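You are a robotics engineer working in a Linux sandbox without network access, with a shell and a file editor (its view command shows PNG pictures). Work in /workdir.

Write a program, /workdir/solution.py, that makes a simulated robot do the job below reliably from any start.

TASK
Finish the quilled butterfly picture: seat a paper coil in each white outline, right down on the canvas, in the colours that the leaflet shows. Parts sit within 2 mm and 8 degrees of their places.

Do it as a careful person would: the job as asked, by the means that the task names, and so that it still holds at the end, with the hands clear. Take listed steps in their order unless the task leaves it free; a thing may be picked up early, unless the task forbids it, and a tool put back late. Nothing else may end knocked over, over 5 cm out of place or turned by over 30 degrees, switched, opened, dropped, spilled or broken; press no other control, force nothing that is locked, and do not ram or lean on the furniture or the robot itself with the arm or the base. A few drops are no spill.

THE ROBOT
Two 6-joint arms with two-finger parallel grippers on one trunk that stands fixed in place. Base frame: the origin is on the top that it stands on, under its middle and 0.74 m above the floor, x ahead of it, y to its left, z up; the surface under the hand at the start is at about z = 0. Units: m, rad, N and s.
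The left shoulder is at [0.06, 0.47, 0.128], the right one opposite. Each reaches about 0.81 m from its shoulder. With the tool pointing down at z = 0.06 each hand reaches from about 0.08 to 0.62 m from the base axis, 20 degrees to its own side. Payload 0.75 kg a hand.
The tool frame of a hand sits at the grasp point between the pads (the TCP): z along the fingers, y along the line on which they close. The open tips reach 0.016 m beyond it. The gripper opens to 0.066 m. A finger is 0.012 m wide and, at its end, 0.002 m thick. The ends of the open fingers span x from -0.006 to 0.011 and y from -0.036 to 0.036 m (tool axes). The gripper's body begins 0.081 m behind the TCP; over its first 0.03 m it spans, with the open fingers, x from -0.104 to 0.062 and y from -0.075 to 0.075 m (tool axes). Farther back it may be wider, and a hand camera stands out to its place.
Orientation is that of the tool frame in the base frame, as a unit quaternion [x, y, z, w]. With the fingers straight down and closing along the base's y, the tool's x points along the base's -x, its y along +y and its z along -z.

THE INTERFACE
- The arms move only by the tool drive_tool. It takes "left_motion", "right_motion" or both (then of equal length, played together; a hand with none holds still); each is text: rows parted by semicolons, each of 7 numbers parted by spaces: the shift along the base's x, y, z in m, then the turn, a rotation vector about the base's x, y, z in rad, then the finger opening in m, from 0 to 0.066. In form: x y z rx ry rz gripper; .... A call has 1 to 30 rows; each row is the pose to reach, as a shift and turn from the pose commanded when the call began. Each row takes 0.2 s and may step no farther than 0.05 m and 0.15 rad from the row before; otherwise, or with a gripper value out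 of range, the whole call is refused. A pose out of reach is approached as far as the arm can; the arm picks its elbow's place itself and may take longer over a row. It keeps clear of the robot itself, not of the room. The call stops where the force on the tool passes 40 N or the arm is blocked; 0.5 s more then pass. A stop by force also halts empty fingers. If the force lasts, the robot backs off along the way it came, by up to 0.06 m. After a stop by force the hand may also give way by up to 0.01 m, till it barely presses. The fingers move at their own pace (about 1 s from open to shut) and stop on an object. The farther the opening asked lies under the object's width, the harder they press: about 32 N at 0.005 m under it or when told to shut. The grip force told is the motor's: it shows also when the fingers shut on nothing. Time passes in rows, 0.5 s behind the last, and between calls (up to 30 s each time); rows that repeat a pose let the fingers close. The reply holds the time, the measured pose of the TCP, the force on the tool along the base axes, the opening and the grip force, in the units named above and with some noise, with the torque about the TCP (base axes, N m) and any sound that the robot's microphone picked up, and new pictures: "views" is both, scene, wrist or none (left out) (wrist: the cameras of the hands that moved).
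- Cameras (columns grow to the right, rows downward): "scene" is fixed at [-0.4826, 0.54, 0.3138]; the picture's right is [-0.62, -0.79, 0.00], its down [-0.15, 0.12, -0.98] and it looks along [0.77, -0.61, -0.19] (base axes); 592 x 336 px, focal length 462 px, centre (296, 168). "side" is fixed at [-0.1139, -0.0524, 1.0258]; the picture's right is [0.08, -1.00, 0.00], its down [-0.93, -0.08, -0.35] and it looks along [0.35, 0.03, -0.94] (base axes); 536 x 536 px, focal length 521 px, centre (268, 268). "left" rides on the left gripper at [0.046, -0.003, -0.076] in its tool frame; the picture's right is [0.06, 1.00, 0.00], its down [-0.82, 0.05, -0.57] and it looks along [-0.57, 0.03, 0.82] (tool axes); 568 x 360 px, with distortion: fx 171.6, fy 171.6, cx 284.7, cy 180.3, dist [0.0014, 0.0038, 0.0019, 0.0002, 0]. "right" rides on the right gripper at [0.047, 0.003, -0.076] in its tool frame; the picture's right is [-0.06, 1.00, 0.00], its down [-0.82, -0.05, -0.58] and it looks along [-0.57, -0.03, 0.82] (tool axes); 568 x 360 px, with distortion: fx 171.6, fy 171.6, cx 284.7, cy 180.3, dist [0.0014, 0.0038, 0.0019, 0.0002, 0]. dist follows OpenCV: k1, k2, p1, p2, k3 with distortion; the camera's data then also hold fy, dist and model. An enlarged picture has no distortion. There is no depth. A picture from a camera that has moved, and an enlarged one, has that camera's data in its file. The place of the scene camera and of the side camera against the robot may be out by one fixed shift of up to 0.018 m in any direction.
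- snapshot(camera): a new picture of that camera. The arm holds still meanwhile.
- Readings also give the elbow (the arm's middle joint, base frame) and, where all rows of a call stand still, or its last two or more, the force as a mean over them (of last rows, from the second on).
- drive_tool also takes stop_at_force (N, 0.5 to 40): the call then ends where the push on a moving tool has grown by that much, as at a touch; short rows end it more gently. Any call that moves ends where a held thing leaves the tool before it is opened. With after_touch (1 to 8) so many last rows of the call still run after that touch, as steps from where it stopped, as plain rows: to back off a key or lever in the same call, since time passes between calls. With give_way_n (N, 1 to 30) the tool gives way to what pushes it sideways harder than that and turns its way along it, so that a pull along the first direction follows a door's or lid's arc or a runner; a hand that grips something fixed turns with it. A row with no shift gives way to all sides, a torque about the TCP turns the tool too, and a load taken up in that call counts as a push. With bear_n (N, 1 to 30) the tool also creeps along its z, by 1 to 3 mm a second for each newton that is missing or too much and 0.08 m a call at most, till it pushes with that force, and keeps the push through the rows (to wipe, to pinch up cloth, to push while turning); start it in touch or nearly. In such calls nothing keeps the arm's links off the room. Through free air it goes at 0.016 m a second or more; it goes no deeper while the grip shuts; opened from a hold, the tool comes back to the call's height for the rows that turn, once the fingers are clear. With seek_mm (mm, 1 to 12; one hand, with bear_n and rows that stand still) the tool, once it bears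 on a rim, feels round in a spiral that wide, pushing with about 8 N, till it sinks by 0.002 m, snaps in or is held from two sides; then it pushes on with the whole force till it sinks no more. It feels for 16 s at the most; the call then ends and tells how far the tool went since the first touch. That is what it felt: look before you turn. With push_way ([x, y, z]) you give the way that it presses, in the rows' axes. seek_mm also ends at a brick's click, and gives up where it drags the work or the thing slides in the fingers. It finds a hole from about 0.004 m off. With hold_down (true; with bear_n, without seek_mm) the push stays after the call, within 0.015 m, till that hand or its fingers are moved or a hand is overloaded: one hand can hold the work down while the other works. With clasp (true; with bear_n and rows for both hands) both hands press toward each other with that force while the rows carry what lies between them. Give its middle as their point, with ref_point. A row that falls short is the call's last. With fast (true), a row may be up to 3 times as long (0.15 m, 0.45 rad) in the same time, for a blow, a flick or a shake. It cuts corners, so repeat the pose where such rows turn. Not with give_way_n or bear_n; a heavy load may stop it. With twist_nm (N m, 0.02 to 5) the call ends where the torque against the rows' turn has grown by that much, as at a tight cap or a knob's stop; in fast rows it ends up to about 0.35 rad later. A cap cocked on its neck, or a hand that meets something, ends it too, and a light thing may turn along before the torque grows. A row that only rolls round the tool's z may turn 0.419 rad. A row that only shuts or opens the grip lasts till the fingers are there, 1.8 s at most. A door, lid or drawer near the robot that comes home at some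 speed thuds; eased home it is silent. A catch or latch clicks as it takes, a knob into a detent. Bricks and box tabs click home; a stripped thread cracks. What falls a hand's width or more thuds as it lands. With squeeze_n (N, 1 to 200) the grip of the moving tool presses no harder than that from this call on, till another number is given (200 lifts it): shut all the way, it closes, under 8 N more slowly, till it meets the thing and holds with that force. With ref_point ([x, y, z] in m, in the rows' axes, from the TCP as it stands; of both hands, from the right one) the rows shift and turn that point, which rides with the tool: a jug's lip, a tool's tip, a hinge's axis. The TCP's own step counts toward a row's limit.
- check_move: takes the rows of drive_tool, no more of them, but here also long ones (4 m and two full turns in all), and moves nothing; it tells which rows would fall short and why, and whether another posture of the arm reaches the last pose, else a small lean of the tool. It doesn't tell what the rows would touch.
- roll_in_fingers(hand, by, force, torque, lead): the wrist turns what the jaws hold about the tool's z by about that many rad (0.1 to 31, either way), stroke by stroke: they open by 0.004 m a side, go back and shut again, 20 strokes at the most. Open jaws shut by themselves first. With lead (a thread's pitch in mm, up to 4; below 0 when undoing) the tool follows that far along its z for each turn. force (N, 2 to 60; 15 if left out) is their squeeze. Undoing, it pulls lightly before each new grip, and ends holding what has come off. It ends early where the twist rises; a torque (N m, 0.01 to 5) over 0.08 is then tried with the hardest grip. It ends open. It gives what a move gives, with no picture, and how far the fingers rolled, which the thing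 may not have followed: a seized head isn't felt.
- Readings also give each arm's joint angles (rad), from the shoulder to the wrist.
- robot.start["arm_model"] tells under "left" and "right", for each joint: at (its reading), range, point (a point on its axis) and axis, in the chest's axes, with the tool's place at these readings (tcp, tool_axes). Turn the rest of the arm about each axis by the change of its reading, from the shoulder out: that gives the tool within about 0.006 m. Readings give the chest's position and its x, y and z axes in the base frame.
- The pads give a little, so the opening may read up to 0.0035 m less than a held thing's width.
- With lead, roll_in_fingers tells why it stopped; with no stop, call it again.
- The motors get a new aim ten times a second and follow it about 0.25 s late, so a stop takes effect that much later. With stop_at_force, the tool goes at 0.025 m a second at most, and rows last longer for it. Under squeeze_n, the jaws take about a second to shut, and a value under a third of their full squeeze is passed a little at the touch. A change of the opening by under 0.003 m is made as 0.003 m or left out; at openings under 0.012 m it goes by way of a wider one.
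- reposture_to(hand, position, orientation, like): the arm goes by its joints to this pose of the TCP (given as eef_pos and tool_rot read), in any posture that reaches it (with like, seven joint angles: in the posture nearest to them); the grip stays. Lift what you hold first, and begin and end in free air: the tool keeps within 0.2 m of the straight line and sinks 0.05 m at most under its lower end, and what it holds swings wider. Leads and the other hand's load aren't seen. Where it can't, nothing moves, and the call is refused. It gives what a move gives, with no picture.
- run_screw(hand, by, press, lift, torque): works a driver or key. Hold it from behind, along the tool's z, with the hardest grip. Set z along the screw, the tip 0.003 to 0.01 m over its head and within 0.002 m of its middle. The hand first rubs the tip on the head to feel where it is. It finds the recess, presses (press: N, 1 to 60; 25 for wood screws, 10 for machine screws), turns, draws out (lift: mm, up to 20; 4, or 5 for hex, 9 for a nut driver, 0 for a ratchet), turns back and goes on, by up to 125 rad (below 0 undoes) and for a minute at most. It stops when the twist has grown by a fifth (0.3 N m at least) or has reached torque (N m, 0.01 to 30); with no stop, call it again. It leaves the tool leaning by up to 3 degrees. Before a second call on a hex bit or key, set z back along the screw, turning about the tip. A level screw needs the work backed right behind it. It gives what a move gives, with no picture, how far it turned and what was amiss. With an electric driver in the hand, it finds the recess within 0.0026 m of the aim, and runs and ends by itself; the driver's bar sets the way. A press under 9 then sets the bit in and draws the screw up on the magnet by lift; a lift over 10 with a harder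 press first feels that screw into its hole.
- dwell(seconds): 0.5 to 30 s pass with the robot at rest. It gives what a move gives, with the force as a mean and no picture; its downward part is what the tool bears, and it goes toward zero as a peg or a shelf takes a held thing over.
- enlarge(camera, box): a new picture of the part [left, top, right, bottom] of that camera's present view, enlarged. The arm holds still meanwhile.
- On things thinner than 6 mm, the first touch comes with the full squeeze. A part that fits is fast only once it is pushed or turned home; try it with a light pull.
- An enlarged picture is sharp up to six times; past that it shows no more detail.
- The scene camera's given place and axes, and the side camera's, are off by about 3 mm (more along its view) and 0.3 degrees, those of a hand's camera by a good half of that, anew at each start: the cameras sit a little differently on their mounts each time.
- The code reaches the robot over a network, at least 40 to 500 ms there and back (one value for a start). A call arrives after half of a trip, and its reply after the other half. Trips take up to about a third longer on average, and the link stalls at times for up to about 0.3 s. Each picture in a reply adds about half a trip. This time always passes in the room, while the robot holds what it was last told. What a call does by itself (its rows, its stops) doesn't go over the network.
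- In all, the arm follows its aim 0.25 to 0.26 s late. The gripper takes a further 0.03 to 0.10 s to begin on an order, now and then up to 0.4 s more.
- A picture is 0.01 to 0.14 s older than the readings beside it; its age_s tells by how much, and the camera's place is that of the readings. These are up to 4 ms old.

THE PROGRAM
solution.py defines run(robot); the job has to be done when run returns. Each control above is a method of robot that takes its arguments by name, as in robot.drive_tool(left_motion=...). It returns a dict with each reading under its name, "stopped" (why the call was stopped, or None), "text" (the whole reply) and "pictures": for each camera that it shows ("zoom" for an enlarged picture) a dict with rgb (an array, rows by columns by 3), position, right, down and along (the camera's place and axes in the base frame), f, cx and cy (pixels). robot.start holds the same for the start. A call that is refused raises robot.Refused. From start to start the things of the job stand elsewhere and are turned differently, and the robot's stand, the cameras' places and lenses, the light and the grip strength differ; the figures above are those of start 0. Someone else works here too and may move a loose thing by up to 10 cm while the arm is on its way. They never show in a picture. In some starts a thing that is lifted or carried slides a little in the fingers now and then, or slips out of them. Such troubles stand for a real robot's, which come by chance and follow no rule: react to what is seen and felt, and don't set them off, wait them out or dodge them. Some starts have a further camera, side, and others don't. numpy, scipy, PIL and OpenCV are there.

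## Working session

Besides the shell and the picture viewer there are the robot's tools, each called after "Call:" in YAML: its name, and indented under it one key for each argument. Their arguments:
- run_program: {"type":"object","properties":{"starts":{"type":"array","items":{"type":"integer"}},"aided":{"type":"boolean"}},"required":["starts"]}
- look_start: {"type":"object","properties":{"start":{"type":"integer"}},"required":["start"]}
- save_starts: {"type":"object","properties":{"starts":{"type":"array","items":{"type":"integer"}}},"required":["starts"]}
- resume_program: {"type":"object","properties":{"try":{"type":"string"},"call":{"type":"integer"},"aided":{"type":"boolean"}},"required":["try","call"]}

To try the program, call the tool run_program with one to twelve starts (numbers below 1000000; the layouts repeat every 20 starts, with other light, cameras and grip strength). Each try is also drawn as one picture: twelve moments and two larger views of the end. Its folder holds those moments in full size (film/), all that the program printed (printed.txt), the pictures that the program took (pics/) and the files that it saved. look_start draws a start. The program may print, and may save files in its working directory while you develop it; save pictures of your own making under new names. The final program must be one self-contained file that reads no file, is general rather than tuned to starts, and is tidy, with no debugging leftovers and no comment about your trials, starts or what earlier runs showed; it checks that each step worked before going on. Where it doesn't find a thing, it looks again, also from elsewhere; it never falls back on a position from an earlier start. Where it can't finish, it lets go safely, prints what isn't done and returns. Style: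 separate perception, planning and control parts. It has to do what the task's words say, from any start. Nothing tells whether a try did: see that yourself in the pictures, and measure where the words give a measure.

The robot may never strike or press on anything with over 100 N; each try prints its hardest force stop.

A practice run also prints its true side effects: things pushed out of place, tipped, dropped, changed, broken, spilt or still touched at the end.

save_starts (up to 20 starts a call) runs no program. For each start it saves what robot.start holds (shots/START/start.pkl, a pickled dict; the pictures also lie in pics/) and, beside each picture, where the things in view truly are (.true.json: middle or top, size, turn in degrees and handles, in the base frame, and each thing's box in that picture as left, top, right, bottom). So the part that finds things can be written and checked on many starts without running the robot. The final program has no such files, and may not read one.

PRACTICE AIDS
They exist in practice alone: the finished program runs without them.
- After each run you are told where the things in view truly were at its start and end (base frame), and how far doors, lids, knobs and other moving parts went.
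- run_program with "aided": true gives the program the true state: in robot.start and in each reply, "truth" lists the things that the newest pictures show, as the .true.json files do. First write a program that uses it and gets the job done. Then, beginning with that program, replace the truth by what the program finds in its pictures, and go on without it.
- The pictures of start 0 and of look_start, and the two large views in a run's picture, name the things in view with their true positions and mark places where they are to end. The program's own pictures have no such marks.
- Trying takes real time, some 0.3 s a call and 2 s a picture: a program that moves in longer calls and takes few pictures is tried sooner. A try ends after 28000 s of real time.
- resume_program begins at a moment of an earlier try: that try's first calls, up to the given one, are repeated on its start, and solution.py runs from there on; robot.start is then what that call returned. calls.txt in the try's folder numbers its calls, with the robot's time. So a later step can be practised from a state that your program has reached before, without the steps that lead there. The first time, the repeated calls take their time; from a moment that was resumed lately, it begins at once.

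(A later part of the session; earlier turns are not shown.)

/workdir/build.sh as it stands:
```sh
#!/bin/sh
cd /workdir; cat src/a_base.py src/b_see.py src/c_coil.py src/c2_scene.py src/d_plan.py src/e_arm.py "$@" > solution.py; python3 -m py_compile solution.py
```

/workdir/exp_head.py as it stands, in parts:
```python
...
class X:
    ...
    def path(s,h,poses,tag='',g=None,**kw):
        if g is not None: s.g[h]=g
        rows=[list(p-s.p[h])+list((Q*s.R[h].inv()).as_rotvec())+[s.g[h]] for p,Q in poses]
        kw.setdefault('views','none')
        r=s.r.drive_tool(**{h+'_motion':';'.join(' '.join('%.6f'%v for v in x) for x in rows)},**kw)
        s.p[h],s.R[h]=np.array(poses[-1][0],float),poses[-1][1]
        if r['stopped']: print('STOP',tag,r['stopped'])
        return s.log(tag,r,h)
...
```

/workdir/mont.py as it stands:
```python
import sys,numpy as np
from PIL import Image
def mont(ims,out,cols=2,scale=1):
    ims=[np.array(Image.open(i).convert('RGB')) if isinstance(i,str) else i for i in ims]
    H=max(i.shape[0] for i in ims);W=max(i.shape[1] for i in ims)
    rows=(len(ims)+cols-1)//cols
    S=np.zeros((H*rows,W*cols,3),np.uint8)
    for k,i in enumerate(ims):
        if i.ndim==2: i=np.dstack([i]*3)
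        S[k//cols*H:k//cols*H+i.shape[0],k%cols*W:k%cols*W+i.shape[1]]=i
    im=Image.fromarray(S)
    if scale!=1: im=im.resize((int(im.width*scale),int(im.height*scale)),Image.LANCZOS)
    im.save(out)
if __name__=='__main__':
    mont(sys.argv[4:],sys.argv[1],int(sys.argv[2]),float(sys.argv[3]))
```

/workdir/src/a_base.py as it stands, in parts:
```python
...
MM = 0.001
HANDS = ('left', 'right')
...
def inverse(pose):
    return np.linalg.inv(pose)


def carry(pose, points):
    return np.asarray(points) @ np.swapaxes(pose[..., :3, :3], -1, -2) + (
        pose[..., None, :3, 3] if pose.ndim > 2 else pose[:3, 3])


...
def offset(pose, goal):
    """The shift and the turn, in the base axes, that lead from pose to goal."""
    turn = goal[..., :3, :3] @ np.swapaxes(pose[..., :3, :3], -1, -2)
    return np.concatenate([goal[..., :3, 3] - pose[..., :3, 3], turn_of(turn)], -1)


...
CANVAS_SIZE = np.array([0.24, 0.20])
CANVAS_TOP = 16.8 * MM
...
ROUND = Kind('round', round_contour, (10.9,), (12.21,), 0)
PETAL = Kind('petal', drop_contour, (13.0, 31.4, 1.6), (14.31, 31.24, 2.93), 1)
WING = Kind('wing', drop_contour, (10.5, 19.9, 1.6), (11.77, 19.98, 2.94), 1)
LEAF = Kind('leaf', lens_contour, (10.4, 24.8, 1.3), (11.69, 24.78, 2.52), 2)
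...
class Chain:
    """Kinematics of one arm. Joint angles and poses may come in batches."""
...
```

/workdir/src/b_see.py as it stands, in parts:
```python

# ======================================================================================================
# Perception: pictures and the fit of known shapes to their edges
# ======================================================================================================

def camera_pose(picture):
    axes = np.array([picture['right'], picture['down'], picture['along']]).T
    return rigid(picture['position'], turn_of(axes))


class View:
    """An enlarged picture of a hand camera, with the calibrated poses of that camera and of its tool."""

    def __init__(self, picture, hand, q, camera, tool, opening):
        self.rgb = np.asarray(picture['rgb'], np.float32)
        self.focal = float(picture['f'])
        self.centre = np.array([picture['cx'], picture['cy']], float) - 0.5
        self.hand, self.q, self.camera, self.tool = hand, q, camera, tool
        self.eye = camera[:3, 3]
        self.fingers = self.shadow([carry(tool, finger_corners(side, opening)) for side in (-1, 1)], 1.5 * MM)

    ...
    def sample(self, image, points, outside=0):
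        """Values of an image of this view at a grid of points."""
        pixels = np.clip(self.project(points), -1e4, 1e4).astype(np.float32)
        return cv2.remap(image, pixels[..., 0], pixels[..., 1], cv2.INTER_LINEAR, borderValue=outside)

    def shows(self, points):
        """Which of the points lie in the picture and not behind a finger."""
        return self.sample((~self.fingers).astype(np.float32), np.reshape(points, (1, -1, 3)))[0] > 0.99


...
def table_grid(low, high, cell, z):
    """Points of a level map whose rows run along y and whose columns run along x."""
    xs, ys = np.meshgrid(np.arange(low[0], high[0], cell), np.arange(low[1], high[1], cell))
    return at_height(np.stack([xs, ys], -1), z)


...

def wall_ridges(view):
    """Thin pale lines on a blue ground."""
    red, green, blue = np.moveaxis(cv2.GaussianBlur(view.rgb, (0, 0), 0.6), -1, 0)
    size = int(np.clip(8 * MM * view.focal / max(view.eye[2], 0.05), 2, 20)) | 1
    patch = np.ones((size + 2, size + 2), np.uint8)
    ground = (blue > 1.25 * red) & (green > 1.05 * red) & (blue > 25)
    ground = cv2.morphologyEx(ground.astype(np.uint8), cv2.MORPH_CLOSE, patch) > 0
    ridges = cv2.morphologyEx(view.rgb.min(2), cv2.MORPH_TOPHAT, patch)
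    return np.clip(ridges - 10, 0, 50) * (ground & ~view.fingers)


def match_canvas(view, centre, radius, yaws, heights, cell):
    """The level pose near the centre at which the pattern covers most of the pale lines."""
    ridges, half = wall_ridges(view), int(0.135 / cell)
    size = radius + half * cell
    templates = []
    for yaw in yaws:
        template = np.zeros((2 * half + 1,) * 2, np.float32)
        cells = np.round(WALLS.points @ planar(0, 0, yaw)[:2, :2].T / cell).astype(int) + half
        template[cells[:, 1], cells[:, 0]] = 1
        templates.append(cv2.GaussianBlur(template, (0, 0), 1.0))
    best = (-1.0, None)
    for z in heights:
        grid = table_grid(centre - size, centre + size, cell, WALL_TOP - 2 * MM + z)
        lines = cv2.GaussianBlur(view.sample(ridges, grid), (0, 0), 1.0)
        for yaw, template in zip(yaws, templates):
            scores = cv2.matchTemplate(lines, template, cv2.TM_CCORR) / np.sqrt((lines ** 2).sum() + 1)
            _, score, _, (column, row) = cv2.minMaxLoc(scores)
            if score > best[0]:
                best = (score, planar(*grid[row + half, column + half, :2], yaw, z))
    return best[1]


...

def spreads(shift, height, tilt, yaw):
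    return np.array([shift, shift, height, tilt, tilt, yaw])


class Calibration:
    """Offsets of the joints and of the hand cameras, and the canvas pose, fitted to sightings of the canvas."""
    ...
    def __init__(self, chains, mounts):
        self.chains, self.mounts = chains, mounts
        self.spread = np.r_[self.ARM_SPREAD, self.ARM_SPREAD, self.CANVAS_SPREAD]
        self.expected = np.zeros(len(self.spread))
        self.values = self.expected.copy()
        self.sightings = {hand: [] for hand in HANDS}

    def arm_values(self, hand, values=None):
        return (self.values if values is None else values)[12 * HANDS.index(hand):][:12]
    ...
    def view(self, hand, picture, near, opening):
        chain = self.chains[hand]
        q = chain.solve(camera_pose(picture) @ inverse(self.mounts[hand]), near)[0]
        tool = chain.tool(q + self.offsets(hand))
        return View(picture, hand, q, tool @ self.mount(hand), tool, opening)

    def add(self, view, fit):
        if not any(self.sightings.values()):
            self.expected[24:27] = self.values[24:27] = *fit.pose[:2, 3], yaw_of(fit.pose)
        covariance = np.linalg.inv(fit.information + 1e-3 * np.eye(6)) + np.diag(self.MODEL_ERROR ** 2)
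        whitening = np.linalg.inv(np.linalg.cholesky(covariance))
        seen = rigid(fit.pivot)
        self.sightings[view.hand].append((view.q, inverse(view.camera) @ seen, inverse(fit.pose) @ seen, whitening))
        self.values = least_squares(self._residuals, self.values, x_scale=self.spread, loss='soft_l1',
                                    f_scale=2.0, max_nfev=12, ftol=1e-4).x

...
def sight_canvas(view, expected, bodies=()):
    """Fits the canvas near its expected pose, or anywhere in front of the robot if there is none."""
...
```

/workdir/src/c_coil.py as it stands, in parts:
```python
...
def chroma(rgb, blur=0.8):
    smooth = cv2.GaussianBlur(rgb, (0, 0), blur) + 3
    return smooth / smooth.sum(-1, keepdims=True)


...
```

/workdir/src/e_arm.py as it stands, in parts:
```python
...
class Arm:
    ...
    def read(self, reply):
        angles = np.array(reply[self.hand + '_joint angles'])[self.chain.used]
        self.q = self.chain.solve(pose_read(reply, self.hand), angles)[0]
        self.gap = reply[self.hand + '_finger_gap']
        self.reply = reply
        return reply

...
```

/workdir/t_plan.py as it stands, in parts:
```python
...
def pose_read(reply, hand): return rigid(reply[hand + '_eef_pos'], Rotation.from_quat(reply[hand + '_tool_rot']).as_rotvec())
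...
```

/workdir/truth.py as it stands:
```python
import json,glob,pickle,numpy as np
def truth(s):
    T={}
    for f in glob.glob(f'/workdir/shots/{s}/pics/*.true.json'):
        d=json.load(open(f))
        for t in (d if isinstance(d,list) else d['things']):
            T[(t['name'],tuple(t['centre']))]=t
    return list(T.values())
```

Call:
run_program:
  starts: [0,5,12,7]
  aided: true

```text
start 0: the program ran to its end; ended at 228 s after 109 calls; force stops 0; side effects: none; picture: runs/020_start0/film.png
truly, at the start (base frame, m): round coil middle [0.237, 0.167, 0.008], turned 118.0 degrees; petal coil middle [0.256, 0.286, 0.008], turned 100.0 degrees; petal coil middle [0.184, 0.288, 0.008], turned -119.0 degrees; petal coil middle [0.047, -0.233, 0.008], turned -14.0 degrees; petal coil middle [0.186, 0.165, 0.008], turned 78.0 degrees; petal coil middle [0.206, -0.303, 0.008], turned 108.0 degrees; petal coil middle [0.246, 0.226, 0.008], turned 13.0 degrees; leaf coil middle [0.321, -0.228, 0.008], turned 139.0 degrees; leaf coil middle [0.421, -0.365, 0.008], turned -98.0 degrees; wing coil middle [0.148, -0.245, 0.008], turned 134.0 degrees; wing coil middle [0.135, -0.35, 0.008], turned 63.0 degrees; leaflet middle [0.531, -0.031, 0.133], turned -86.0 degrees; outlined canvas middle [0.23, -0.03, 0.011], turned -90.0 degrees; dye tub middle [0.66, 0.27, 0.027], turned -105.0 degrees
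truly, at the end (base frame, m): round coil middle [0.237, 0.167, 0.008], turned 118.0 degrees; petal coil middle [0.256, 0.286, 0.008], turned 100.0 degrees; petal coil middle [0.184, 0.288, 0.008], turned -119.0 degrees; petal coil middle [0.047, -0.233, 0.008], turned -14.0 degrees; petal coil middle [0.186, 0.165, 0.008], turned 78.0 degrees; petal coil middle [0.206, -0.303, 0.008], turned 108.0 degrees; petal coil middle [0.246, 0.226, 0.008], turned 13.0 degrees; leaf coil middle [0.321, -0.228, 0.008], turned 139.0 degrees; leaf coil middle [0.421, -0.365, 0.008], turned -98.0 degrees; wing coil middle [0.148, -0.245, 0.008], turned 134.0 degrees; wing coil middle [0.135, -0.35, 0.008], turned 63.0 degrees; outlined canvas middle [0.23, -0.03, 0.011], turned -90.0 degrees; leaflet middle [0.531, -0.031, 0.133], turned -86.0 degrees; quilling class sign middle [0.63, 0.42, 0.036], turned -74.0 degrees; varnish tub middle [0.63, -0.49, 0.04], turned -90.0 degrees; ribbon reel middle [0.65, -0.39, 0.011], turned -90.0 degrees
left 568 1.0 [-10.9   11.76  -4.77   1.3    3.22  -1.29]
left 576 1.0 [ 1.97  0.42  1.82 -0.43  0.95  0.24]
left 375 1.0 [-0.38 -0.58 -0.04 -0.02 -0.23  0.05]
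left 536 1.0 [ 0.83 -0.38  0.4  -0.14 -0.04  0.17]
left 512 1.0 [ 0.2   0.91 -0.38 -0.07 -0.13 -0.02]
left 439 1.0 [-0.52 -0.16  0.24  0.11 -0.1   0.08]
right 566 1.0 [-21.1    1.33   2.21   1.14  -0.35   2.01]
right 531 1.0 [-0.48 -2.49 -0.47  0.23  0.12 -0.06]
right 399 1.0 [ 0.17 -0.07 -0.36  0.03  0.17 -0.03]
right 540 1.0 [ 0.28 -0.37  0.81  0.1   0.05  0.04]
right 453 1.0 [-0.57  0.37 -0.03  0.02 -0.13 -0.09]
right 399 1.0 [ 0.28  0.15  0.24  0.03 -0.02 -0.02]
[ 2.03  0.43 -0.85 -2.97 -1.08  2.54] [-0.82  0.44 -1.22] [ 0.02 -0.   -0.01] [226.33 -30.46 -90.24   0.96]
[-0.09  0.13 -0.2  -0.33  1.17  3.48] [-2.39 -0.58  1.4 ] [0.09 0.11 0.01] [226.33 -30.46 -90.24   0.96]

start 5: the program ran to its end; ended at 198 s after 98 calls; force stops 0; side effects: none; picture: runs/020_start5/film.png
truly, at the start (base frame, m): round coil middle [0.236, 0.127, 0.008], turned 171.0 degrees; petal coil middle [0.332, 0.318, 0.008], turned 31.0 degrees; petal coil middle [0.14, 0.307, 0.008], turned -27.0 degrees; petal coil middle [0.038, -0.211, 0.008], turned -137.0 degrees; petal coil middle [0.009, 0.123, 0.008], turned -85.0 degrees; petal coil middle [0.11, -0.345, 0.008], turned -129.0 degrees; petal coil middle [0.314, 0.15, 0.008], turned 93.0 degrees; leaf coil middle [0.36, -0.219, 0.008], turned -73.0 degrees; leaf coil middle [0.258, -0.349, 0.008], turned 49.0 degrees; wing coil middle [0.149, -0.201, 0.008], turned 148.0 degrees; wing coil middle [0.177, -0.404, 0.008], turned 60.0 degrees; leaflet middle [0.528, -0.051, 0.133], turned -81.0 degrees; outlined canvas middle [0.18, -0.03, 0.011], turned -90.0 degrees; dye tub middle [0.61, 0.27, 0.027], turned -105.0 degrees; ribbon reel middle [0.6, -0.39, 0.011], turned -90.0 degrees; quilling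 class sign middle [0.58, 0.42, 0.036], turned -74.0 degrees
truly, at the end (base frame, m): round coil middle [0.236, 0.127, 0.008], turned 171.0 degrees; petal coil middle [0.332, 0.318, 0.008], turned 31.0 degrees; petal coil middle [0.14, 0.307, 0.008], turned -27.0 degrees; petal coil middle [0.038, -0.211, 0.008], turned -137.0 degrees; petal coil middle [0.009, 0.123, 0.008], turned -85.0 degrees; petal coil middle [0.11, -0.345, 0.008], turned -129.0 degrees; petal coil middle [0.314, 0.15, 0.008], turned 93.0 degrees; leaf coil middle [0.36, -0.219, 0.008], turned -73.0 degrees; leaf coil middle [0.258, -0.349, 0.008], turned 49.0 degrees; wing coil middle [0.149, -0.201, 0.008], turned 148.0 degrees; wing coil middle [0.177, -0.404, 0.008], turned 60.0 degrees; outlined canvas middle [0.18, -0.03, 0.011], turned -90.0 degrees; quilling class sign middle [0.58, 0.42, 0.036], turned -74.0 degrees; varnish tub middle [0.58, -0.49, 0.04], turned -90.0 degrees; ribbon reel middle [0.6, -0.39, 0.011], turned -90.0 degrees; ribbon reel middle [0.525, -0.59, 0.011], turned -90.0 degrees
no canvas None
left 537 1.0 [-5.89  0.86  1.57 -0.92  2.17  2.61]
left 421 1.0 [ 0.5  -2.04  0.34 -0.1   0.28  0.04]
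left 507 0.99 [-0.32  0.79 -0.32 -0.14  0.86 -0.01]
left 436 1.0 [-0.54  0.25  0.12  0.13 -0.01  0.13]
left 449 1.0 [0.22 0.06 0.06 0.11 0.06 0.01]
no canvas None
no canvas None
no canvas None
no canvas None
no canvas None
no canvas None
[ 0.    0.13  0.03 -2.52  0.18 -1.75] [-0.48 -2.64  0.4 ] [0.16 0.07 0.01] [185.52 -26.31 -89.12   0.2 ]
[-0. -0.  0. -0.  0. -0.] [-0.  0. -0.] [0. 0. 0.] [185.52 -26.31 -89.12   0.2 ]

start 12: the program ran to its end; ended at 213 s after 98 calls; force stops 0; side effects: none; picture: runs/020_start12/film.png
truly, at the start (base frame, m): round coil middle [0.285, 0.228, 0.008], turned 153.0 degrees; petal coil middle [0.359, 0.287, 0.008], turned 142.0 degrees; petal coil middle [0.308, 0.361, 0.008], turned -84.0 degrees; petal coil middle [0.059, -0.073, 0.008], turned 124.0 degrees; petal coil middle [0.246, 0.284, 0.008], turned 33.0 degrees; petal coil middle [0.194, -0.355, 0.008], turned -41.0 degrees; petal coil middle [0.344, 0.203, 0.008], turned -92.0 degrees; leaf coil middle [0.351, -0.283, 0.008], turned -7.0 degrees; leaf coil middle [0.406, -0.368, 0.008], turned -172.0 degrees; wing coil middle [0.232, -0.254, 0.008], turned 74.0 degrees; wing coil middle [0.175, -0.222, 0.008], turned -17.0 degrees; outlined canvas middle [0.28, 0.02, 0.011], turned -90.0 degrees; leaflet middle [0.565, 0.051, 0.133], turned -83.0 degrees
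truly, at the end (base frame, m): round coil middle [0.285, 0.228, 0.008], turned 153.0 degrees; petal coil middle [0.359, 0.287, 0.008], turned 142.0 degrees; petal coil middle [0.308, 0.361, 0.008], turned -84.0 degrees; petal coil middle [0.059, -0.073, 0.008], turned 124.0 degrees; petal coil middle [0.246, 0.284, 0.008], turned 33.0 degrees; petal coil middle [0.194, -0.355, 0.008], turned -41.0 degrees; petal coil middle [0.406, 0.21, 0.008], turned -79.0 degrees; leaf coil middle [0.351, -0.283, 0.008], turned -7.0 degrees; leaf coil middle [0.406, -0.368, 0.008], turned -172.0 degrees; wing coil middle [0.232, -0.254, 0.008], turned 74.0 degrees; wing coil middle [0.175, -0.222, 0.008], turned -17.0 degrees; outlined canvas middle [0.28, 0.02, 0.011], turned -90.0 degrees
left 582 0.99 [-8.25 -5.71  2.92 -1.02  1.41  0.06]
left 555 1.0 [-0.33  1.2  -0.62 -0.23  0.06  0.03]
left 402 1.0 [-0.38 -0.64  0.34 -0.04 -0.22  0.01]
left 538 0.99 [ 0.52 -0.    0.94 -0.17 -0.13  0.12]
left 494 1.0 [-0.14  0.33 -0.6   0.01 -0.04 -0.02]
left 459 1.0 [-0.27  0.26 -0.07  0.04 -0.05  0.05]
no canvas None
no canvas None
right 394 1.0 [-3.37 10.87 -4.29  1.71 -3.27 -2.25]
right 535 1.0 [-0.93 -0.94 -0.4  -0.14 -1.91  0.14]
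right 454 0.99 [-0.42  1.27 -0.55  0.03 -0.21  0.02]
right 395 1.0 [-0.12  0.35  0.25 -0.01 -0.21 -0.08]
[ 1.07 -0.08  0.16 -1.92  0.44 -0.14] [-0.19 -0.06  1.25] [ 0.09 -0.02  0.  ] [273.56  20.08 -90.63   1.03]
[-1.24 -0.46 -0.16  2.28  3.45 -2.11] [ 0.62 -0.21 -0.09] [-0.1   0.09 -0.01] [273.56  20.08 -90.63   1.03]

start 7: the program ran to its end; ended at 230 s after 98 calls; force stops 0; side effects: none; picture: runs/020_start7/film.png
truly, at the start (base frame, m): round coil middle [0.208, 0.171, 0.008], turned -116.0 degrees; petal coil middle [0.443, 0.219, 0.008], turned 178.0 degrees; petal coil middle [0.344, 0.304, 0.008], turned -172.0 degrees; petal coil middle [0.017, -0.2, 0.008], turned 117.0 degrees; petal coil middle [0.322, 0.164, 0.008], turned 1.0 degrees; petal coil middle [0.257, -0.436, 0.008], turned -18.0 degrees; petal coil middle [0.348, 0.243, 0.008], turned -13.0 degrees; leaf coil middle [0.292, -0.228, 0.008], turned 149.0 degrees; leaf coil middle [0.228, -0.322, 0.008], turned 0.0 degrees; wing coil middle [0.213, -0.253, 0.008], turned -69.0 degrees; wing coil middle [0.025, -0.327, 0.008], turned 22.0 degrees; leaflet middle [0.55, -0.111, 0.133], turned -101.0 degrees; outlined canvas middle [0.23, -0.03, 0.011], turned -90.0 degrees; dye tub middle [0.66, 0.27, 0.027], turned -105.0 degrees; quilling class sign middle [0.63, 0.42, 0.036], turned -74.0 degrees
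truly, at the end (base frame, m): round coil middle [0.208, 0.171, 0.008], turned -116.0 degrees; petal coil middle [0.443, 0.219, 0.008], turned 178.0 degrees; petal coil middle [0.344, 0.304, 0.008], turned -172.0 degrees; petal coil middle [0.017, -0.2, 0.008], turned 117.0 degrees; petal coil middle [0.322, 0.164, 0.008], turned 1.0 degrees; petal coil middle [0.257, -0.436, 0.008], turned -18.0 degrees; petal coil middle [0.348, 0.243, 0.008], turned -13.0 degrees; leaf coil middle [0.292, -0.228, 0.008], turned 149.0 degrees; leaf coil middle [0.228, -0.322, 0.008], turned 0.0 degrees; wing coil middle [0.213, -0.253, 0.008], turned -69.0 degrees; wing coil middle [0.025, -0.327, 0.008], turned 22.0 degrees; outlined canvas middle [0.23, -0.03, 0.011], turned -90.0 degrees; leaflet middle [0.55, -0.111, 0.133], turned -101.0 degrees; quilling class sign middle [0.63, 0.42, 0.036], turned -74.0 degrees; varnish tub middle [0.63, -0.49, 0.04], turned -90.0 degrees; ribbon reel middle [0.65, -0.39, 0.011], turned -90.0 degrees
left 590 1.0 [-2.5  -8.8   2.97 -0.89 -0.04 -2.32]
left 534 1.0 [ 1.55  1.51 -0.2  -0.58 -0.22  0.15]
left 404 1.0 [-1.15 -0.3   0.05  0.09  0.19  0.1 ]
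left 521 0.99 [ 0.09  1.76  0.33 -0.22  0.23  0.09]
left 470 1.0 [-0.4   0.47  0.08 -0.03 -0.21  0.02]
left 449 1.0 [-0.28 -0.24  0.51  0.24 -0.19  0.16]
right 564 0.99 [-7.45 11.21  0.18  2.17  1.97 -5.59]
right 517 0.99 [ 2.03 -2.98 -0.09  0.43  0.44 -0.14]
right 434 1.0 [ 0.09 -0.79 -0.36 -0.12  0.34 -0.16]
right 529 1.0 [ 0.62 -0.17 -0.27  0.15  0.35 -0.13]
right 437 0.99 [ 0.49 -0.62 -0.3   0.02 -0.27 -0.03]
right 404 1.0 [ 0.45 -0.14  0.07 -0.11 -0.24 -0.06]
[ 0.32  0.07 -0.34 -0.41  1.59  2.51] [ 0.15 -0.88  2.52] [ 0.02  0.15 -0.01] [224.93 -30.47 -89.79   1.38]
[ 1.64  0.11 -0.53 -3.18  1.48 -4.26] [-2.72 -0.11  0.05] [ 0.06  0.13 -0.01] [224.93 -30.47 -89.79   1.38]
```

```bash
cd /workdir && ls runs/020_start5/pics | head -50; python3 mont.py v/m.png 4 0.6 $(ls runs/020_start5/pics/*zoom*.png | head -12)
```

```text
000_left.json
000_left.png
000_right.json
000_right.png
000_scene.json
000_scene.png
000_side.json
000_side.png
005_zoom.json
005_zoom.png
007_zoom.json
007_zoom.png
010_zoom.json
010_zoom.png
012_zoom.json
012_zoom.png
015_zoom.json
015_zoom.png
017_zoom.json
017_zoom.png
021_zoom.json
021_zoom.png
024_zoom.json
024_zoom.png
026_zoom.json
026_zoom.png
029_zoom.json
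029_zoom.png
031_zoom.json
031_zoom.png
034_zoom.json
034_zoom.png
038_zoom.json
038_zoom.png
040_zoom.json
040_zoom.png
043_zoom.json
043_zoom.png
045_zoom.json
045_zoom.png
047_zoom.json
047_zoom.png
050_zoom.json
050_zoom.png
052_zoom.json
052_zoom.png
055_zoom.json
055_zoom.png
059_zoom.json
059_zoom.png
```

View /workdir/v/m.png

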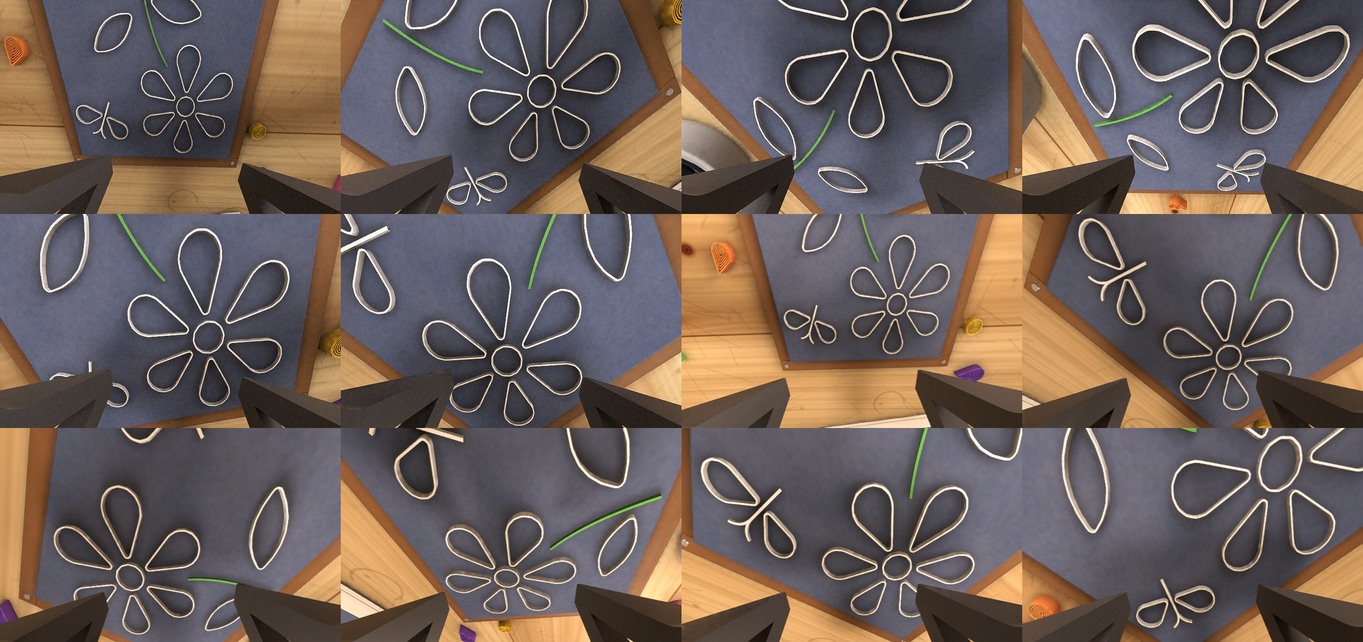

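```bash
cd /workdir && cat > off.py <<'E'
import pickle,sys,time,json,glob,os
SRC=[f for f in('a_base','b_see','c_coil','c1_leaflet','c2_scene','d_plan','e_arm') if os.path.exists(f'/workdir/src/{f}.py')]
exec(''.join(open('/workdir/src/'+f+'.py').read() for f in SRC))
np.set_printoptions(precision=3,suppress=True,linewidth=200)
U=np.array([1e3,1e3,1e3,57.3,57.3,57.3])
KN={'round coil':ROUND,'petal coil':PETAL,'wing coil':WING,'leaf coil':LEAF}
def load(run):
    L=pickle.load(open(f'/workdir/runs/{run}/log.pkl','rb'));st=L[0]['r']
    cal=Calibration({h:Chain(st,h) for h in HANDS},{h:inverse(pose_read(st,h))@camera_pose(st['pictures'][h]) for h in HANDS})
    pics=[];last={h:st for h in HANDS};n=0
    for e in L[1:]:
        if e['tag']=='cal': cal.values=e['values']
        if 'kw' in e:
            n+=1
            for h in HANDS:
                if h+'_eef_pos' in e['r']: last[h]=e['r']
            if e['tag']=='enlarge':
                h=e['kw']['camera'];r=last[h]
                pics.append(dict(n=n,h=h,pic=e['r']['pictures']['zoom'],q=np.array(r[h+'_joint angles'])[cal.chains[h].used],gap=r[h+'_finger_gap'],what='cal',truth=e['r'].get('truth'),box=e['kw']['box']))
        if e['tag']=='view': pics[-1]['what']=e['what']
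    return L,st,cal,pics
def mk(cal,p): return cal.view(p['h'],p['pic'],p['q'],p['gap'])
def save(name,ims,cols=3,scale=1):
    h=max(i.shape[0] for i in ims);w=max(i.shape[1] for i in ims);rows=-(-len(ims)//cols)
    out=np.zeros((rows*h,cols*w,3),np.uint8)
    for k,i in enumerate(ims):
        i=np.clip(i,0,255).astype(np.uint8)
        if i.ndim==2:i=np.dstack([i]*3)
        out[k//cols*h:k//cols*h+i.shape[0],k%cols*w:k%cols*w+i.shape[1]]=i
    cv2.imwrite(f'/workdir/v/{name}.png',cv2.resize(out,None,fx=scale,fy=scale,interpolation=cv2.INTER_AREA if scale<1 else cv2.INTER_CUBIC)[...,::-1])
E
cat > t2.py <<'E'
from off import *
for run in('020_start0','020_start5','020_start7','020_start12'):
    L,st,cal,pics=load(run)
    for p in pics:
        if p['what'] in('cal','survey'):
            x=p['pic']['rgb'].astype(float);c=chroma(x.astype(np.float32));w=(c[...,0]>1.4*c[...,2])&(x.sum(-1)>300);b=(c[...,0]<1.1*c[...,2])&(x.sum(-1)>150)
            b[int(.7*len(b)):]=False
            print(run,p['h'],p['what'],x.shape,np.median(x[w],0),np.median(c[w],0),np.median(x[b],0) if b.sum()>2000 else '',np.median(c[b],0) if b.sum()>2000 else '')
E
python3 t2.py | awk 'NR%2==0'
```

```text
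020_start0 left cal (357, 568, 3) [198. 161. 115.] [0.418 0.339 0.243] [ 86.  94. 121.] [0.287 0.313 0.4  ]
020_start0 left cal (357, 568, 3) [214. 173. 126.] [0.413 0.339 0.248] [ 81.  90. 116.] [0.287 0.313 0.401]
020_start0 left cal (357, 568, 3) [173. 124.  90.] [0.436 0.322 0.24 ] [101. 110. 141.] [0.289 0.313 0.399]
020_start0 right cal (357, 568, 3) [180. 147. 103.] [0.416 0.342 0.244] [ 79.  88. 113.] [0.283 0.315 0.402]
020_start0 right cal (357, 568, 3) [186. 153. 110.] [0.413 0.341 0.248] [ 78.  87. 113.] [0.283 0.315 0.403]
020_start0 right cal (357, 568, 3) [177. 145. 101.] [0.416 0.342 0.242] [ 76.  84. 107.] [0.287 0.315 0.399]
020_start0 left survey (357, 568, 3) [185. 148. 102.] [0.421 0.34  0.24 ] [ 89.  94. 122.] [0.325 0.321 0.36 ]
020_start0 left survey (357, 568, 3) [239. 200. 150.] [0.405 0.34  0.255] [89. 87. 91.] [0.33  0.326 0.344]
020_start0 right survey (357, 568, 3) [177. 145. 102.] [0.414 0.343 0.243] [ 76.  84. 108.] [0.295 0.317 0.388]
020_start0 right survey (357, 568, 3) [206. 172. 126.] [0.407 0.342 0.252] [65. 64. 65.] [0.333 0.329 0.336]
020_start5 left cal (357, 568, 3) [189. 147.  96.] [0.435 0.34  0.225] [82. 83. 98.] [0.311 0.317 0.372]
020_start5 left cal (357, 568, 3) [217. 168. 112.] [0.434 0.339 0.228] [ 85.  87. 102.] [0.311 0.317 0.372]
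020_start5 left cal (357, 568, 3) [196. 152. 100.] [0.436 0.337 0.226] [ 95.  97. 117.] [0.308 0.316 0.377]
020_start5 right cal (357, 568, 3) [205. 151.  93.] [0.453 0.337 0.211] [86. 84. 94.] [0.328 0.318 0.354]
020_start5 right cal (357, 568, 3) [222. 165. 103.] [0.451 0.336 0.214] [92. 88. 97.] [0.331 0.318 0.351]
020_start5 right cal (357, 568, 3) [208. 150.  91.] [0.457 0.336 0.207] [90. 87. 98.] [0.329 0.318 0.353]
020_start5 left survey (357, 568, 3) [195. 151.  99.] [0.435 0.34  0.225] [ 90.  92. 112.] [0.309 0.316 0.377]
020_start5 left survey (357, 568, 3) [225. 178. 123.] [0.424 0.341 0.236] [106. 108. 127.] [0.328 0.318 0.354]
020_start5 right survey (357, 568, 3) [217. 162. 101.] [0.451 0.337 0.212] [ 95.  93. 106.] [0.322 0.317 0.36 ]
020_start5 right survey (357, 568, 3) [236. 177. 113.] [0.445 0.337 0.217] [115. 112. 127.] [0.326 0.317 0.357]
020_start7 left cal (357, 568, 3) [188. 153. 103.] [0.421 0.344 0.235] [ 77.  84. 103.] [0.292 0.317 0.391]
020_start7 left cal (357, 568, 3) [204. 166. 114.] [0.419 0.343 0.238] [ 75.  82. 100.] [0.29  0.317 0.393]
020_start7 left cal (357, 568, 3) [196. 159. 109.] [0.42  0.343 0.237] [ 82.  90. 111.] [0.292 0.317 0.391]
020_start7 right cal (357, 568, 3) [196. 156. 104.] [0.427 0.342 0.231] [ 82.  88. 108.] [0.294 0.317 0.39 ]
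020_start7 right cal (357, 568, 3) [209. 168. 114.] [0.424 0.342 0.235] [ 79.  85. 105.] [0.293 0.317 0.391]
020_start7 right cal (357, 568, 3) [200. 159. 106.] [0.428 0.342 0.23 ] [ 85.  91. 109.] [0.298 0.317 0.384]
020_start7 left survey (357, 568, 3) [192. 154. 100.] [0.426 0.344 0.23 ] [ 88.  94. 116.] [0.31  0.32  0.379]
020_start7 left survey (357, 568, 3) [214. 177. 125.] [0.413 0.343 0.244] [82. 83. 88.] [0.326 0.328 0.345]
020_start7 right survey (357, 568, 3) [169. 134.  90.] [0.426 0.343 0.232] [74. 79. 97.] [0.308 0.32  0.372]
020_start7 right survey (357, 568, 3) [207. 168. 117.] [0.418 0.342 0.241] [68. 65. 67.] [0.337 0.329 0.335]
020_start12 left cal (357, 568, 3) [203. 152.  99.] [0.446 0.334 0.22 ] [ 87.  86. 101.] [0.318 0.314 0.368]
020_start12 left cal (357, 568, 3) [226. 169. 111.] [0.443 0.334 0.223] [80. 78. 92.] [0.318 0.314 0.368]
020_start12 left cal (357, 568, 3) [219. 163. 107.] [0.445 0.333 0.221] [ 97.  97. 114.] [0.317 0.314 0.369]
020_start12 right cal (357, 568, 3) [219. 164. 105.] [0.449 0.335 0.216] [105. 104. 119.] [0.32  0.316 0.364]
020_start12 right cal (357, 568, 3) [235. 176. 114.] [0.444 0.335 0.221] [ 88.  87. 100.] [0.32  0.316 0.364]
020_start12 right cal (357, 568, 3) [236. 175. 110.] [0.45  0.335 0.215] [107. 105. 121.] [0.322 0.317 0.362]
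020_start12 left survey (357, 568, 3) [225. 170. 112.] [0.444 0.335 0.221] [109. 107. 128.] [0.321 0.314 0.366]
020_start12 left survey (357, 568, 3) [253. 202. 138.] [0.424 0.341 0.235] [ 97.  67. 103.] [0.346 0.316 0.344]
020_start12 right survey (357, 568, 3) [218. 161. 101.] [0.449 0.336 0.214] [104. 103. 120.] [0.321 0.316 0.363]
020_start12 right survey (357, 568, 3) [246. 186. 122.] [0.439 0.337 0.224] [95. 78. 97.] [0.346 0.319 0.34 ]
```

Call:
save_starts:
  starts: [20,21,22,23,24,25,26,27,28,29,30,31,32,33,34,35,36,37,38,39]

```text
shots/20: start.pkl, pics/000_scene.true.json, pics/000_right.true.json, pics/000_left.true.json, pics/000_side.true.json
shots/21: start.pkl, pics/000_scene.true.json, pics/000_right.true.json, pics/000_left.true.json, pics/000_side.true.json
shots/22: start.pkl, pics/000_scene.true.json, pics/000_right.true.json, pics/000_left.true.json, pics/000_side.true.json
shots/23: start.pkl, pics/000_scene.true.json, pics/000_right.true.json, pics/000_left.true.json, pics/000_side.true.json
shots/24: start.pkl, pics/000_scene.true.json, pics/000_right.true.json, pics/000_left.true.json, pics/000_side.true.json
shots/25: start.pkl, pics/000_scene.true.json, pics/000_right.true.json, pics/000_left.true.json, pics/000_side.true.json
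shots/26: start.pkl, pics/000_scene.true.json, pics/000_right.true.json, pics/000_left.true.json, pics/000_side.true.json
shots/27: start.pkl, pics/000_scene.true.json, pics/000_right.true.json, pics/000_left.true.json, pics/000_side.true.json
shots/28: start.pkl, pics/000_scene.true.json, pics/000_right.true.json, pics/000_left.true.json, pics/000_side.true.json
shots/29: start.pkl, pics/000_scene.true.json, pics/000_right.true.json, pics/000_left.true.json, pics/000_side.true.json
shots/30: start.pkl, pics/000_scene.true.json, pics/000_right.true.json, pics/000_left.true.json, pics/000_side.true.json
shots/31: start.pkl, pics/000_scene.true.json, pics/000_right.true.json, pics/000_left.true.json, pics/000_side.true.json
shots/32: start.pkl, pics/000_scene.true.json, pics/000_right.true.json, pics/000_left.true.json, pics/000_side.true.json
shots/33: start.pkl, pics/000_scene.true.json, pics/000_right.true.json, pics/000_left.true.json, pics/000_side.true.json
shots/34: start.pkl, pics/000_scene.true.json, pics/000_right.true.json, pics/000_left.true.json, pics/000_side.true.json
shots/35: start.pkl, pics/000_scene.true.json, pics/000_right.true.json, pics/000_left.true.json, pics/000_side.true.json
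shots/36: start.pkl, pics/000_scene.true.json, pics/000_right.true.json, pics/000_left.true.json, pics/000_side.true.json
shots/37: start.pkl, pics/000_scene.true.json, pics/000_right.true.json, pics/000_left.true.json, pics/000_side.true.json
shots/38: start.pkl, pics/000_scene.true.json, pics/000_right.true.json, pics/000_left.true.json, pics/000_side.true.json
shots/39: start.pkl, pics/000_scene.true.json, pics/000_right.true.json, pics/000_left.true.json, pics/000_side.true.json
```

```bash
cd /workdir && cat > t3.py <<'E'
from off import *
from truth import truth
ims=[]
for s in range(40):
    st=pickle.load(open(f'shots/{s}/start.pkl','rb'));o=[]
    for h in HANDS:
        x=st['pictures'][h]['rgb'].astype(float)[:130];c=chroma(x.astype(np.float32));w=(c[...,0]>1.35*c[...,2])&(x.sum(-1)>150)
        o+=[np.median(x[w],0),np.median(c[w],0)]
    T=truth(s);c=[t for t in T if t['name']=='outlined canvas'][0];l=[t for t in T if t['name']=='leaflet'][0]
    print(s,*o,c['centre'][:2],c['yaw'],l['centre'][:2],l['yaw'],'side' in st['pictures'])
    if s>=20: ims.append(st['pictures']['left']['rgb'])
save('m',ims,5,.55)
E
python3 t3.py
```

```text
0 [183. 148. 104.] [0.419 0.339 0.242] [127. 102.  70.] [0.42  0.342 0.238] [0.23, -0.03] -90.0 [0.531, -0.031] -86.0 True
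1 [134. 108.  69.] [0.426 0.348 0.226] [143. 110.  69.] [0.44  0.342 0.218] [0.23, -0.03] -90.0 [0.543, -0.092] -87.0 True
2 [191. 150.  99.] [0.431 0.341 0.229] [149. 118.  77.] [0.429 0.343 0.228] [0.33, -0.03] -90.0 [0.651, -0.027] -83.0 True
3 [192. 152. 101.] [0.43 0.34 0.23] [196. 155. 103.] [0.431 0.342 0.227] [0.28, 0.02] -90.0 [0.621, -0.04] -90.0 True
4 [164. 134.  89.] [0.42  0.346 0.234] [195. 145.  90.] [0.45  0.336 0.213] [0.28, 0.02] -90.0 [0.622, 0.038] -84.0 True
5 [157. 121.  77.] [0.44  0.339 0.221] [165. 121.  73.] [0.457 0.337 0.206] [0.18, -0.03] -90.0 [0.528, -0.051] -81.0 True
6 [171. 130.  79.] [0.449 0.341 0.21 ] [190. 147.  95.] [0.437 0.34  0.223] [0.33, 0.07] -90.0 [0.674, -0.029] -84.0 True
7 [170. 135.  89.] [0.426 0.343 0.23 ] [172. 137.  91.] [0.427 0.342 0.232] [0.23, -0.03] -90.0 [0.55, -0.111] -101.0 True
8 [174. 142. 101.] [0.416 0.341 0.244] [206. 164. 117.] [0.422 0.337 0.243] [0.33, -0.08] -90.0 [0.67, -0.102] -93.0 True
9 [137. 108.  69.] [0.43  0.345 0.225] [187. 138.  85.] [0.452 0.337 0.211] [0.23, -0.03] -90.0 [0.575, -0.043] -96.0 True
10 [160. 121.  73.] [0.448 0.342 0.21 ] [152. 117.  70.] [0.442 0.347 0.212] [0.28, 0.02] -90.0 [0.538, -0.036] -90.0 True
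11 [191. 155. 108.] [0.416 0.342 0.242] [162. 128.  86.] [0.428 0.34  0.232] [0.18, -0.03] -90.0 [0.506, -0.089] -92.0 True
12 [179. 134.  89.] [0.446 0.334 0.22 ] [205. 149.  93.] [0.455 0.334 0.212] [0.28, 0.02] -90.0 [0.565, 0.051] -83.0 True
13 [201. 160. 111.] [0.423 0.339 0.237] [174. 140.  94.] [0.424 0.342 0.234] [0.33, 0.07] -90.0 [0.66, 0.015] -94.0 True
14 [195. 154. 100.] [0.43  0.342 0.228] [193. 149.  99.] [0.437 0.337 0.227] [0.28, 0.02] -90.0 [0.562, 0.036] -87.0 True
15 [177. 139.  95.] [0.429 0.338 0.233] [184. 144.  97.] [0.433 0.339 0.229] [0.28, -0.08] -90.0 [0.627, -0.107] -85.0 True
16 [184. 140.  88.] [0.442 0.341 0.218] [201. 160. 107.] [0.43  0.342 0.228] [0.28, 0.02] -90.0 [0.575, -0.058] -85.0 True
17 [169. 135.  88.] [0.427 0.344 0.229] [211. 172. 118.] [0.419 0.344 0.238] [0.28, -0.03] -90.0 [0.633, -0.082] -90.0 True
18 [208. 165. 113.] [0.425 0.34  0.235] [183. 141.  91.] [0.439 0.34  0.221] [0.33, 0.07] -90.0 [0.639, 0.025] -77.0 True
19 [145. 118.  76.] [0.421 0.349 0.231] [198. 163. 107.] [0.42  0.349 0.232] [0.23, -0.03] -90.0 [0.567, -0.004] -89.0 True
20 [169. 135.  90.] [0.426 0.343 0.231] [182. 147.  98.] [0.425 0.344 0.231] [0.23, -0.03] -90.0 [0.531, -0.031] -86.0 True
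21 [156. 118.  74.] [0.442 0.34  0.218] [173. 133.  87.] [0.433 0.34  0.226] [0.23, -0.03] -90.0 [0.543, -0.092] -87.0 True
22 [153. 121.  81.] [0.428 0.341 0.232] [194. 159. 112.] [0.415 0.342 0.244] [0.33, -0.03] -90.0 [0.651, -0.027] -83.0 True
23 [193. 154. 102.] [0.428 0.341 0.23 ] [228. 185. 127.] [0.423 0.341 0.237] [0.28, 0.02] -90.0 [0.621, -0.04] -90.0 True
24 [208. 165. 109.] [0.428 0.343 0.229] [175. 138.  90.] [0.43  0.341 0.228] [0.28, 0.02] -90.0 [0.622, 0.038] -84.0 True
25 [142. 112.  71.] [0.435 0.345 0.22 ] [195. 159. 105.] [0.423 0.346 0.231] [0.18, -0.03] -90.0 [0.528, -0.051] -81.0 TrueTraceback (most recent call last):
  File "/workdir/t3.py", line 9, in <module>
    T=truth(s);c=[t for t in T if t['name']=='outlined canvas'][0];l=[t for t in T if t['name']=='leaflet'][0]
                 ~~~~~~~~~~~~~~~~~~~~~~~~~~~~~~~~~~~~~~~~~~~~~~^^^
IndexError: list index out of range
```

View /workdir/v/m.png

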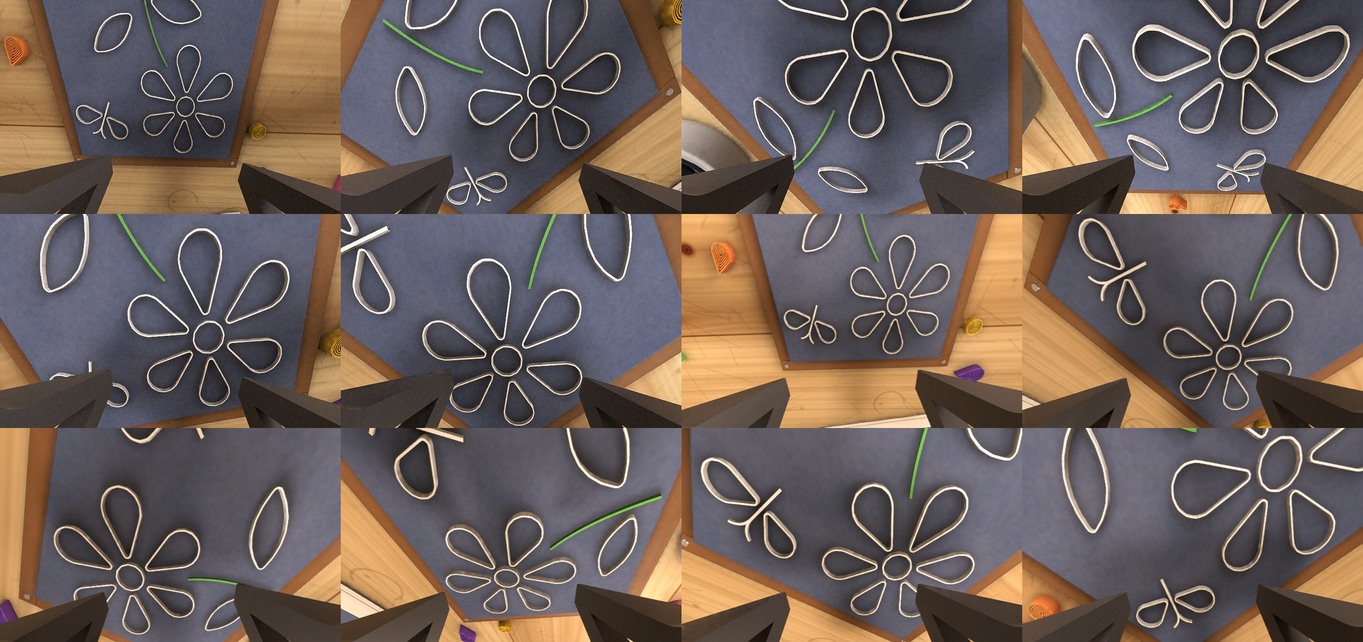

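```bash
cd /workdir && python3 - <<'E'
s=open('src/b_see.py').read()
a=s.index('def wall_ridges');b=s.index('def match_canvas')
s=s[:a]+'''def wall_ridges(view):
    """Thin pale lines on a blue or grey ground."""
    smooth = cv2.GaussianBlur(view.rgb, (0, 0), 0.6)
    size = int(np.clip(8 * MM * view.focal / max(view.eye[2], 0.05), 2, 20)) | 1
    ground = cv2.morphologyEx(smooth, cv2.MORPH_OPEN, np.ones((size + 2, size + 2), np.uint8))
    ridges = smooth.min(2) - ground.min(2)
    return np.clip(ridges - 10, 0, 50) * ((ground[..., 2] > 0.9 * ground[..., 0]) & ~view.fingers)


'''+s[b:]
s=s.replace('''def __init__(self, picture, hand, q, camera, tool, opening):
        self.rgb = np.asarray(picture['rgb'], np.float32)
''','''def __init__(self, picture, gains, hand, q, camera, tool, opening):
        self.rgb = (picture['rgb'] * gains).astype(np.float32)
''')
s=s.replace("return View(picture, hand,","return View(picture, self.gains[hand], hand,")
s=s.replace('''        self.sightings = {hand: [] for hand in HANDS}
''','''        self.sightings = {hand: [] for hand in HANDS}
        self.gains = {hand: np.ones(3) for hand in HANDS}
''')
s=s.replace('''        covariance = np.linalg.inv(fit''','''        if not self.sightings[view.hand]:
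            self.gains[view.hand] = white_balance(view, fit.pose)
        covariance = np.linalg.inv(fit''')
s=s.replace('''def spreads(''','''def white_balance(view, canvas):
    """Gains for red, green and blue that give the canvas its known colour."""
    points = carry(canvas, table_grid(-0.45 * CANVAS_SIZE, 0.45 * CANVAS_SIZE, 5 * MM, CANVAS_TOP))
    gains = CANVAS_BLUE / np.median(view.sample(view.rgb, points).reshape(-1, 3)[view.shows(points)], 0)
    return gains / gains.mean()


def spreads(''')
s=s.replace('''def wall_ridges(view):''','''CANVAS_BLUE = np.array([0.293, 0.318, 0.389])


def wall_ridges(view):''')
s=s.replace('''# ======================================================================================================

CANVAS_BLUE''','''# ======================================================================================================

CANVAS_BLUE''')
open('src/b_see.py','w').write(s)
E
cat >> off.py <<'E'
def recal(run,verbose=False):
    L,st,cal,pics=load(run)
    f=f'/tmp/cal_{run}.pkl'
    if os.path.exists(f) and not verbose:
        cal.values,cal.gains=pickle.load(open(f,'rb'));return L,st,cal,pics
    c=cal.values[24:28].copy();cal.values=cal.values*0;cal.values[24:28]=c
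    for p in pics:
        if p['what']=='cal':
            v=mk(cal,p);fit=sight_canvas(v,cal.canvas)
            if verbose: print(run,p['h'],fit and (fit.visible,round(fit.share,2)))
            if fit and fit.share>.9: cal.add(v,fit)
    pickle.dump((cal.values,cal.gains),open(f,'wb'))
    return L,st,cal,pics
E
cat > t2.py <<'E'
from off import *
ims=[]
for run in('020_start0','020_start5','020_start7','020_start12'):
    L,st,cal,pics=recal(run,True);print(cal.gains,cal.values[24:])
    for p in pics:
        if p['what']=='first':
            t=time.time();v=mk(cal,p);f=sight_canvas(v,None);print('first',f and (f.visible,f.share,offset(f.pose,cal.canvas)*U),time.time()-t)
        if p['what'] in('leaflet','first'): ims.append(mk(cal,p).rgb)
save('m',ims,4,.65)
E
OMP_NUM_THREADS=1 python3 t2.py
```

```text
020_start0 left (568, 1.0)
020_start0 left (576, 1.0)
020_start0 left (375, 1.0)
020_start0 left (536, 1.0)
020_start0 left (512, 1.0)
020_start0 left (439, 1.0)
020_start0 right (566, 1.0)
020_start0 right (531, 1.0)
020_start0 right (399, 1.0)
020_start0 right (540, 1.0)
020_start0 right (453, 1.0)
020_start0 right (399, 1.0)
{'left': array([1.028, 1.012, 0.96 ]), 'right': array([1.027, 1.007, 0.966])} [ 0.226 -0.03  -1.575  0.001]
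first (558, 1.0, array([-0.283,  0.445,  0.085, -0.367, -0.054,  0.059])) 0.5920450687408447
first (532, 0.9981203007518797, array([ 0.902,  0.57 ,  0.209, -0.155, -0.395, -0.025])) 0.5375354290008545
020_start5 left (567, 1.0)
020_start5 left (537, 1.0)
020_start5 left (419, 1.0)
020_start5 left (506, 0.99)
020_start5 left (437, 1.0)
020_start5 left (449, 1.0)
020_start5 right (528, 1.0)
020_start5 right (503, 1.0)
020_start5 right (445, 1.0)
020_start5 right (513, 1.0)
020_start5 right (472, 1.0)
020_start5 right (395, 1.0)
{'left': array([0.949, 1.006, 1.045]), 'right': array([0.881, 0.996, 1.124])} [ 0.178 -0.031 -1.556  0.001]
first (472, 1.0, array([-0.795,  1.191,  0.206, -0.064,  0.043, -0.007])) 0.5339481830596924
first None 0.5320539474487305
020_start7 left (591, 1.0)
020_start7 left (534, 1.0)
020_start7 left (404, 1.0)
020_start7 left (521, 0.99)
020_start7 left (470, 1.0)
020_start7 left (449, 1.0)
020_start7 right (564, 0.99)
020_start7 right (517, 0.99)
020_start7 right (434, 1.0)
020_start7 right (529, 1.0)
020_start7 right (437, 0.99)
020_start7 right (404, 1.0)
{'left': array([1.01, 1.  , 0.99]), 'right': array([0.989, 1.   , 1.011])} [ 0.225 -0.03  -1.567  0.001]
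first (559, 1.0, array([ 0.378,  0.413, -0.122, -0.39 , -0.09 ,  0.069])) 0.5202548503875732
first (542, 0.985239852398524, array([ 0.608, -0.222, -0.608, -0.175, -0.356, -0.189])) 0.5252699851989746
020_start12 left (565, 1.0)
020_start12 left (555, 1.0)
020_start12 left (402, 1.0)
020_start12 left (538, 0.99)
020_start12 left (494, 1.0)
020_start12 left (459, 1.0)
020_start12 right (582, 0.99)
020_start12 right (535, 1.0)
020_start12 right (394, 1.0)
020_start12 right (535, 1.0)
020_start12 right (463, 1.0)
020_start12 right (395, 1.0)
{'left': array([0.919, 1.013, 1.068]), 'right': array([0.91 , 1.004, 1.086])} [ 0.274  0.02  -1.584  0.001]
first (590, 0.9966101694915255, array([-0.52 ,  0.701,  0.012, -0.179, -0.447, -0.08 ])) 0.5498964786529541
first (590, 0.9898305084745763, array([ 0.339,  0.299,  0.589,  0.117, -0.155, -0.058])) 0.538283109664917
```

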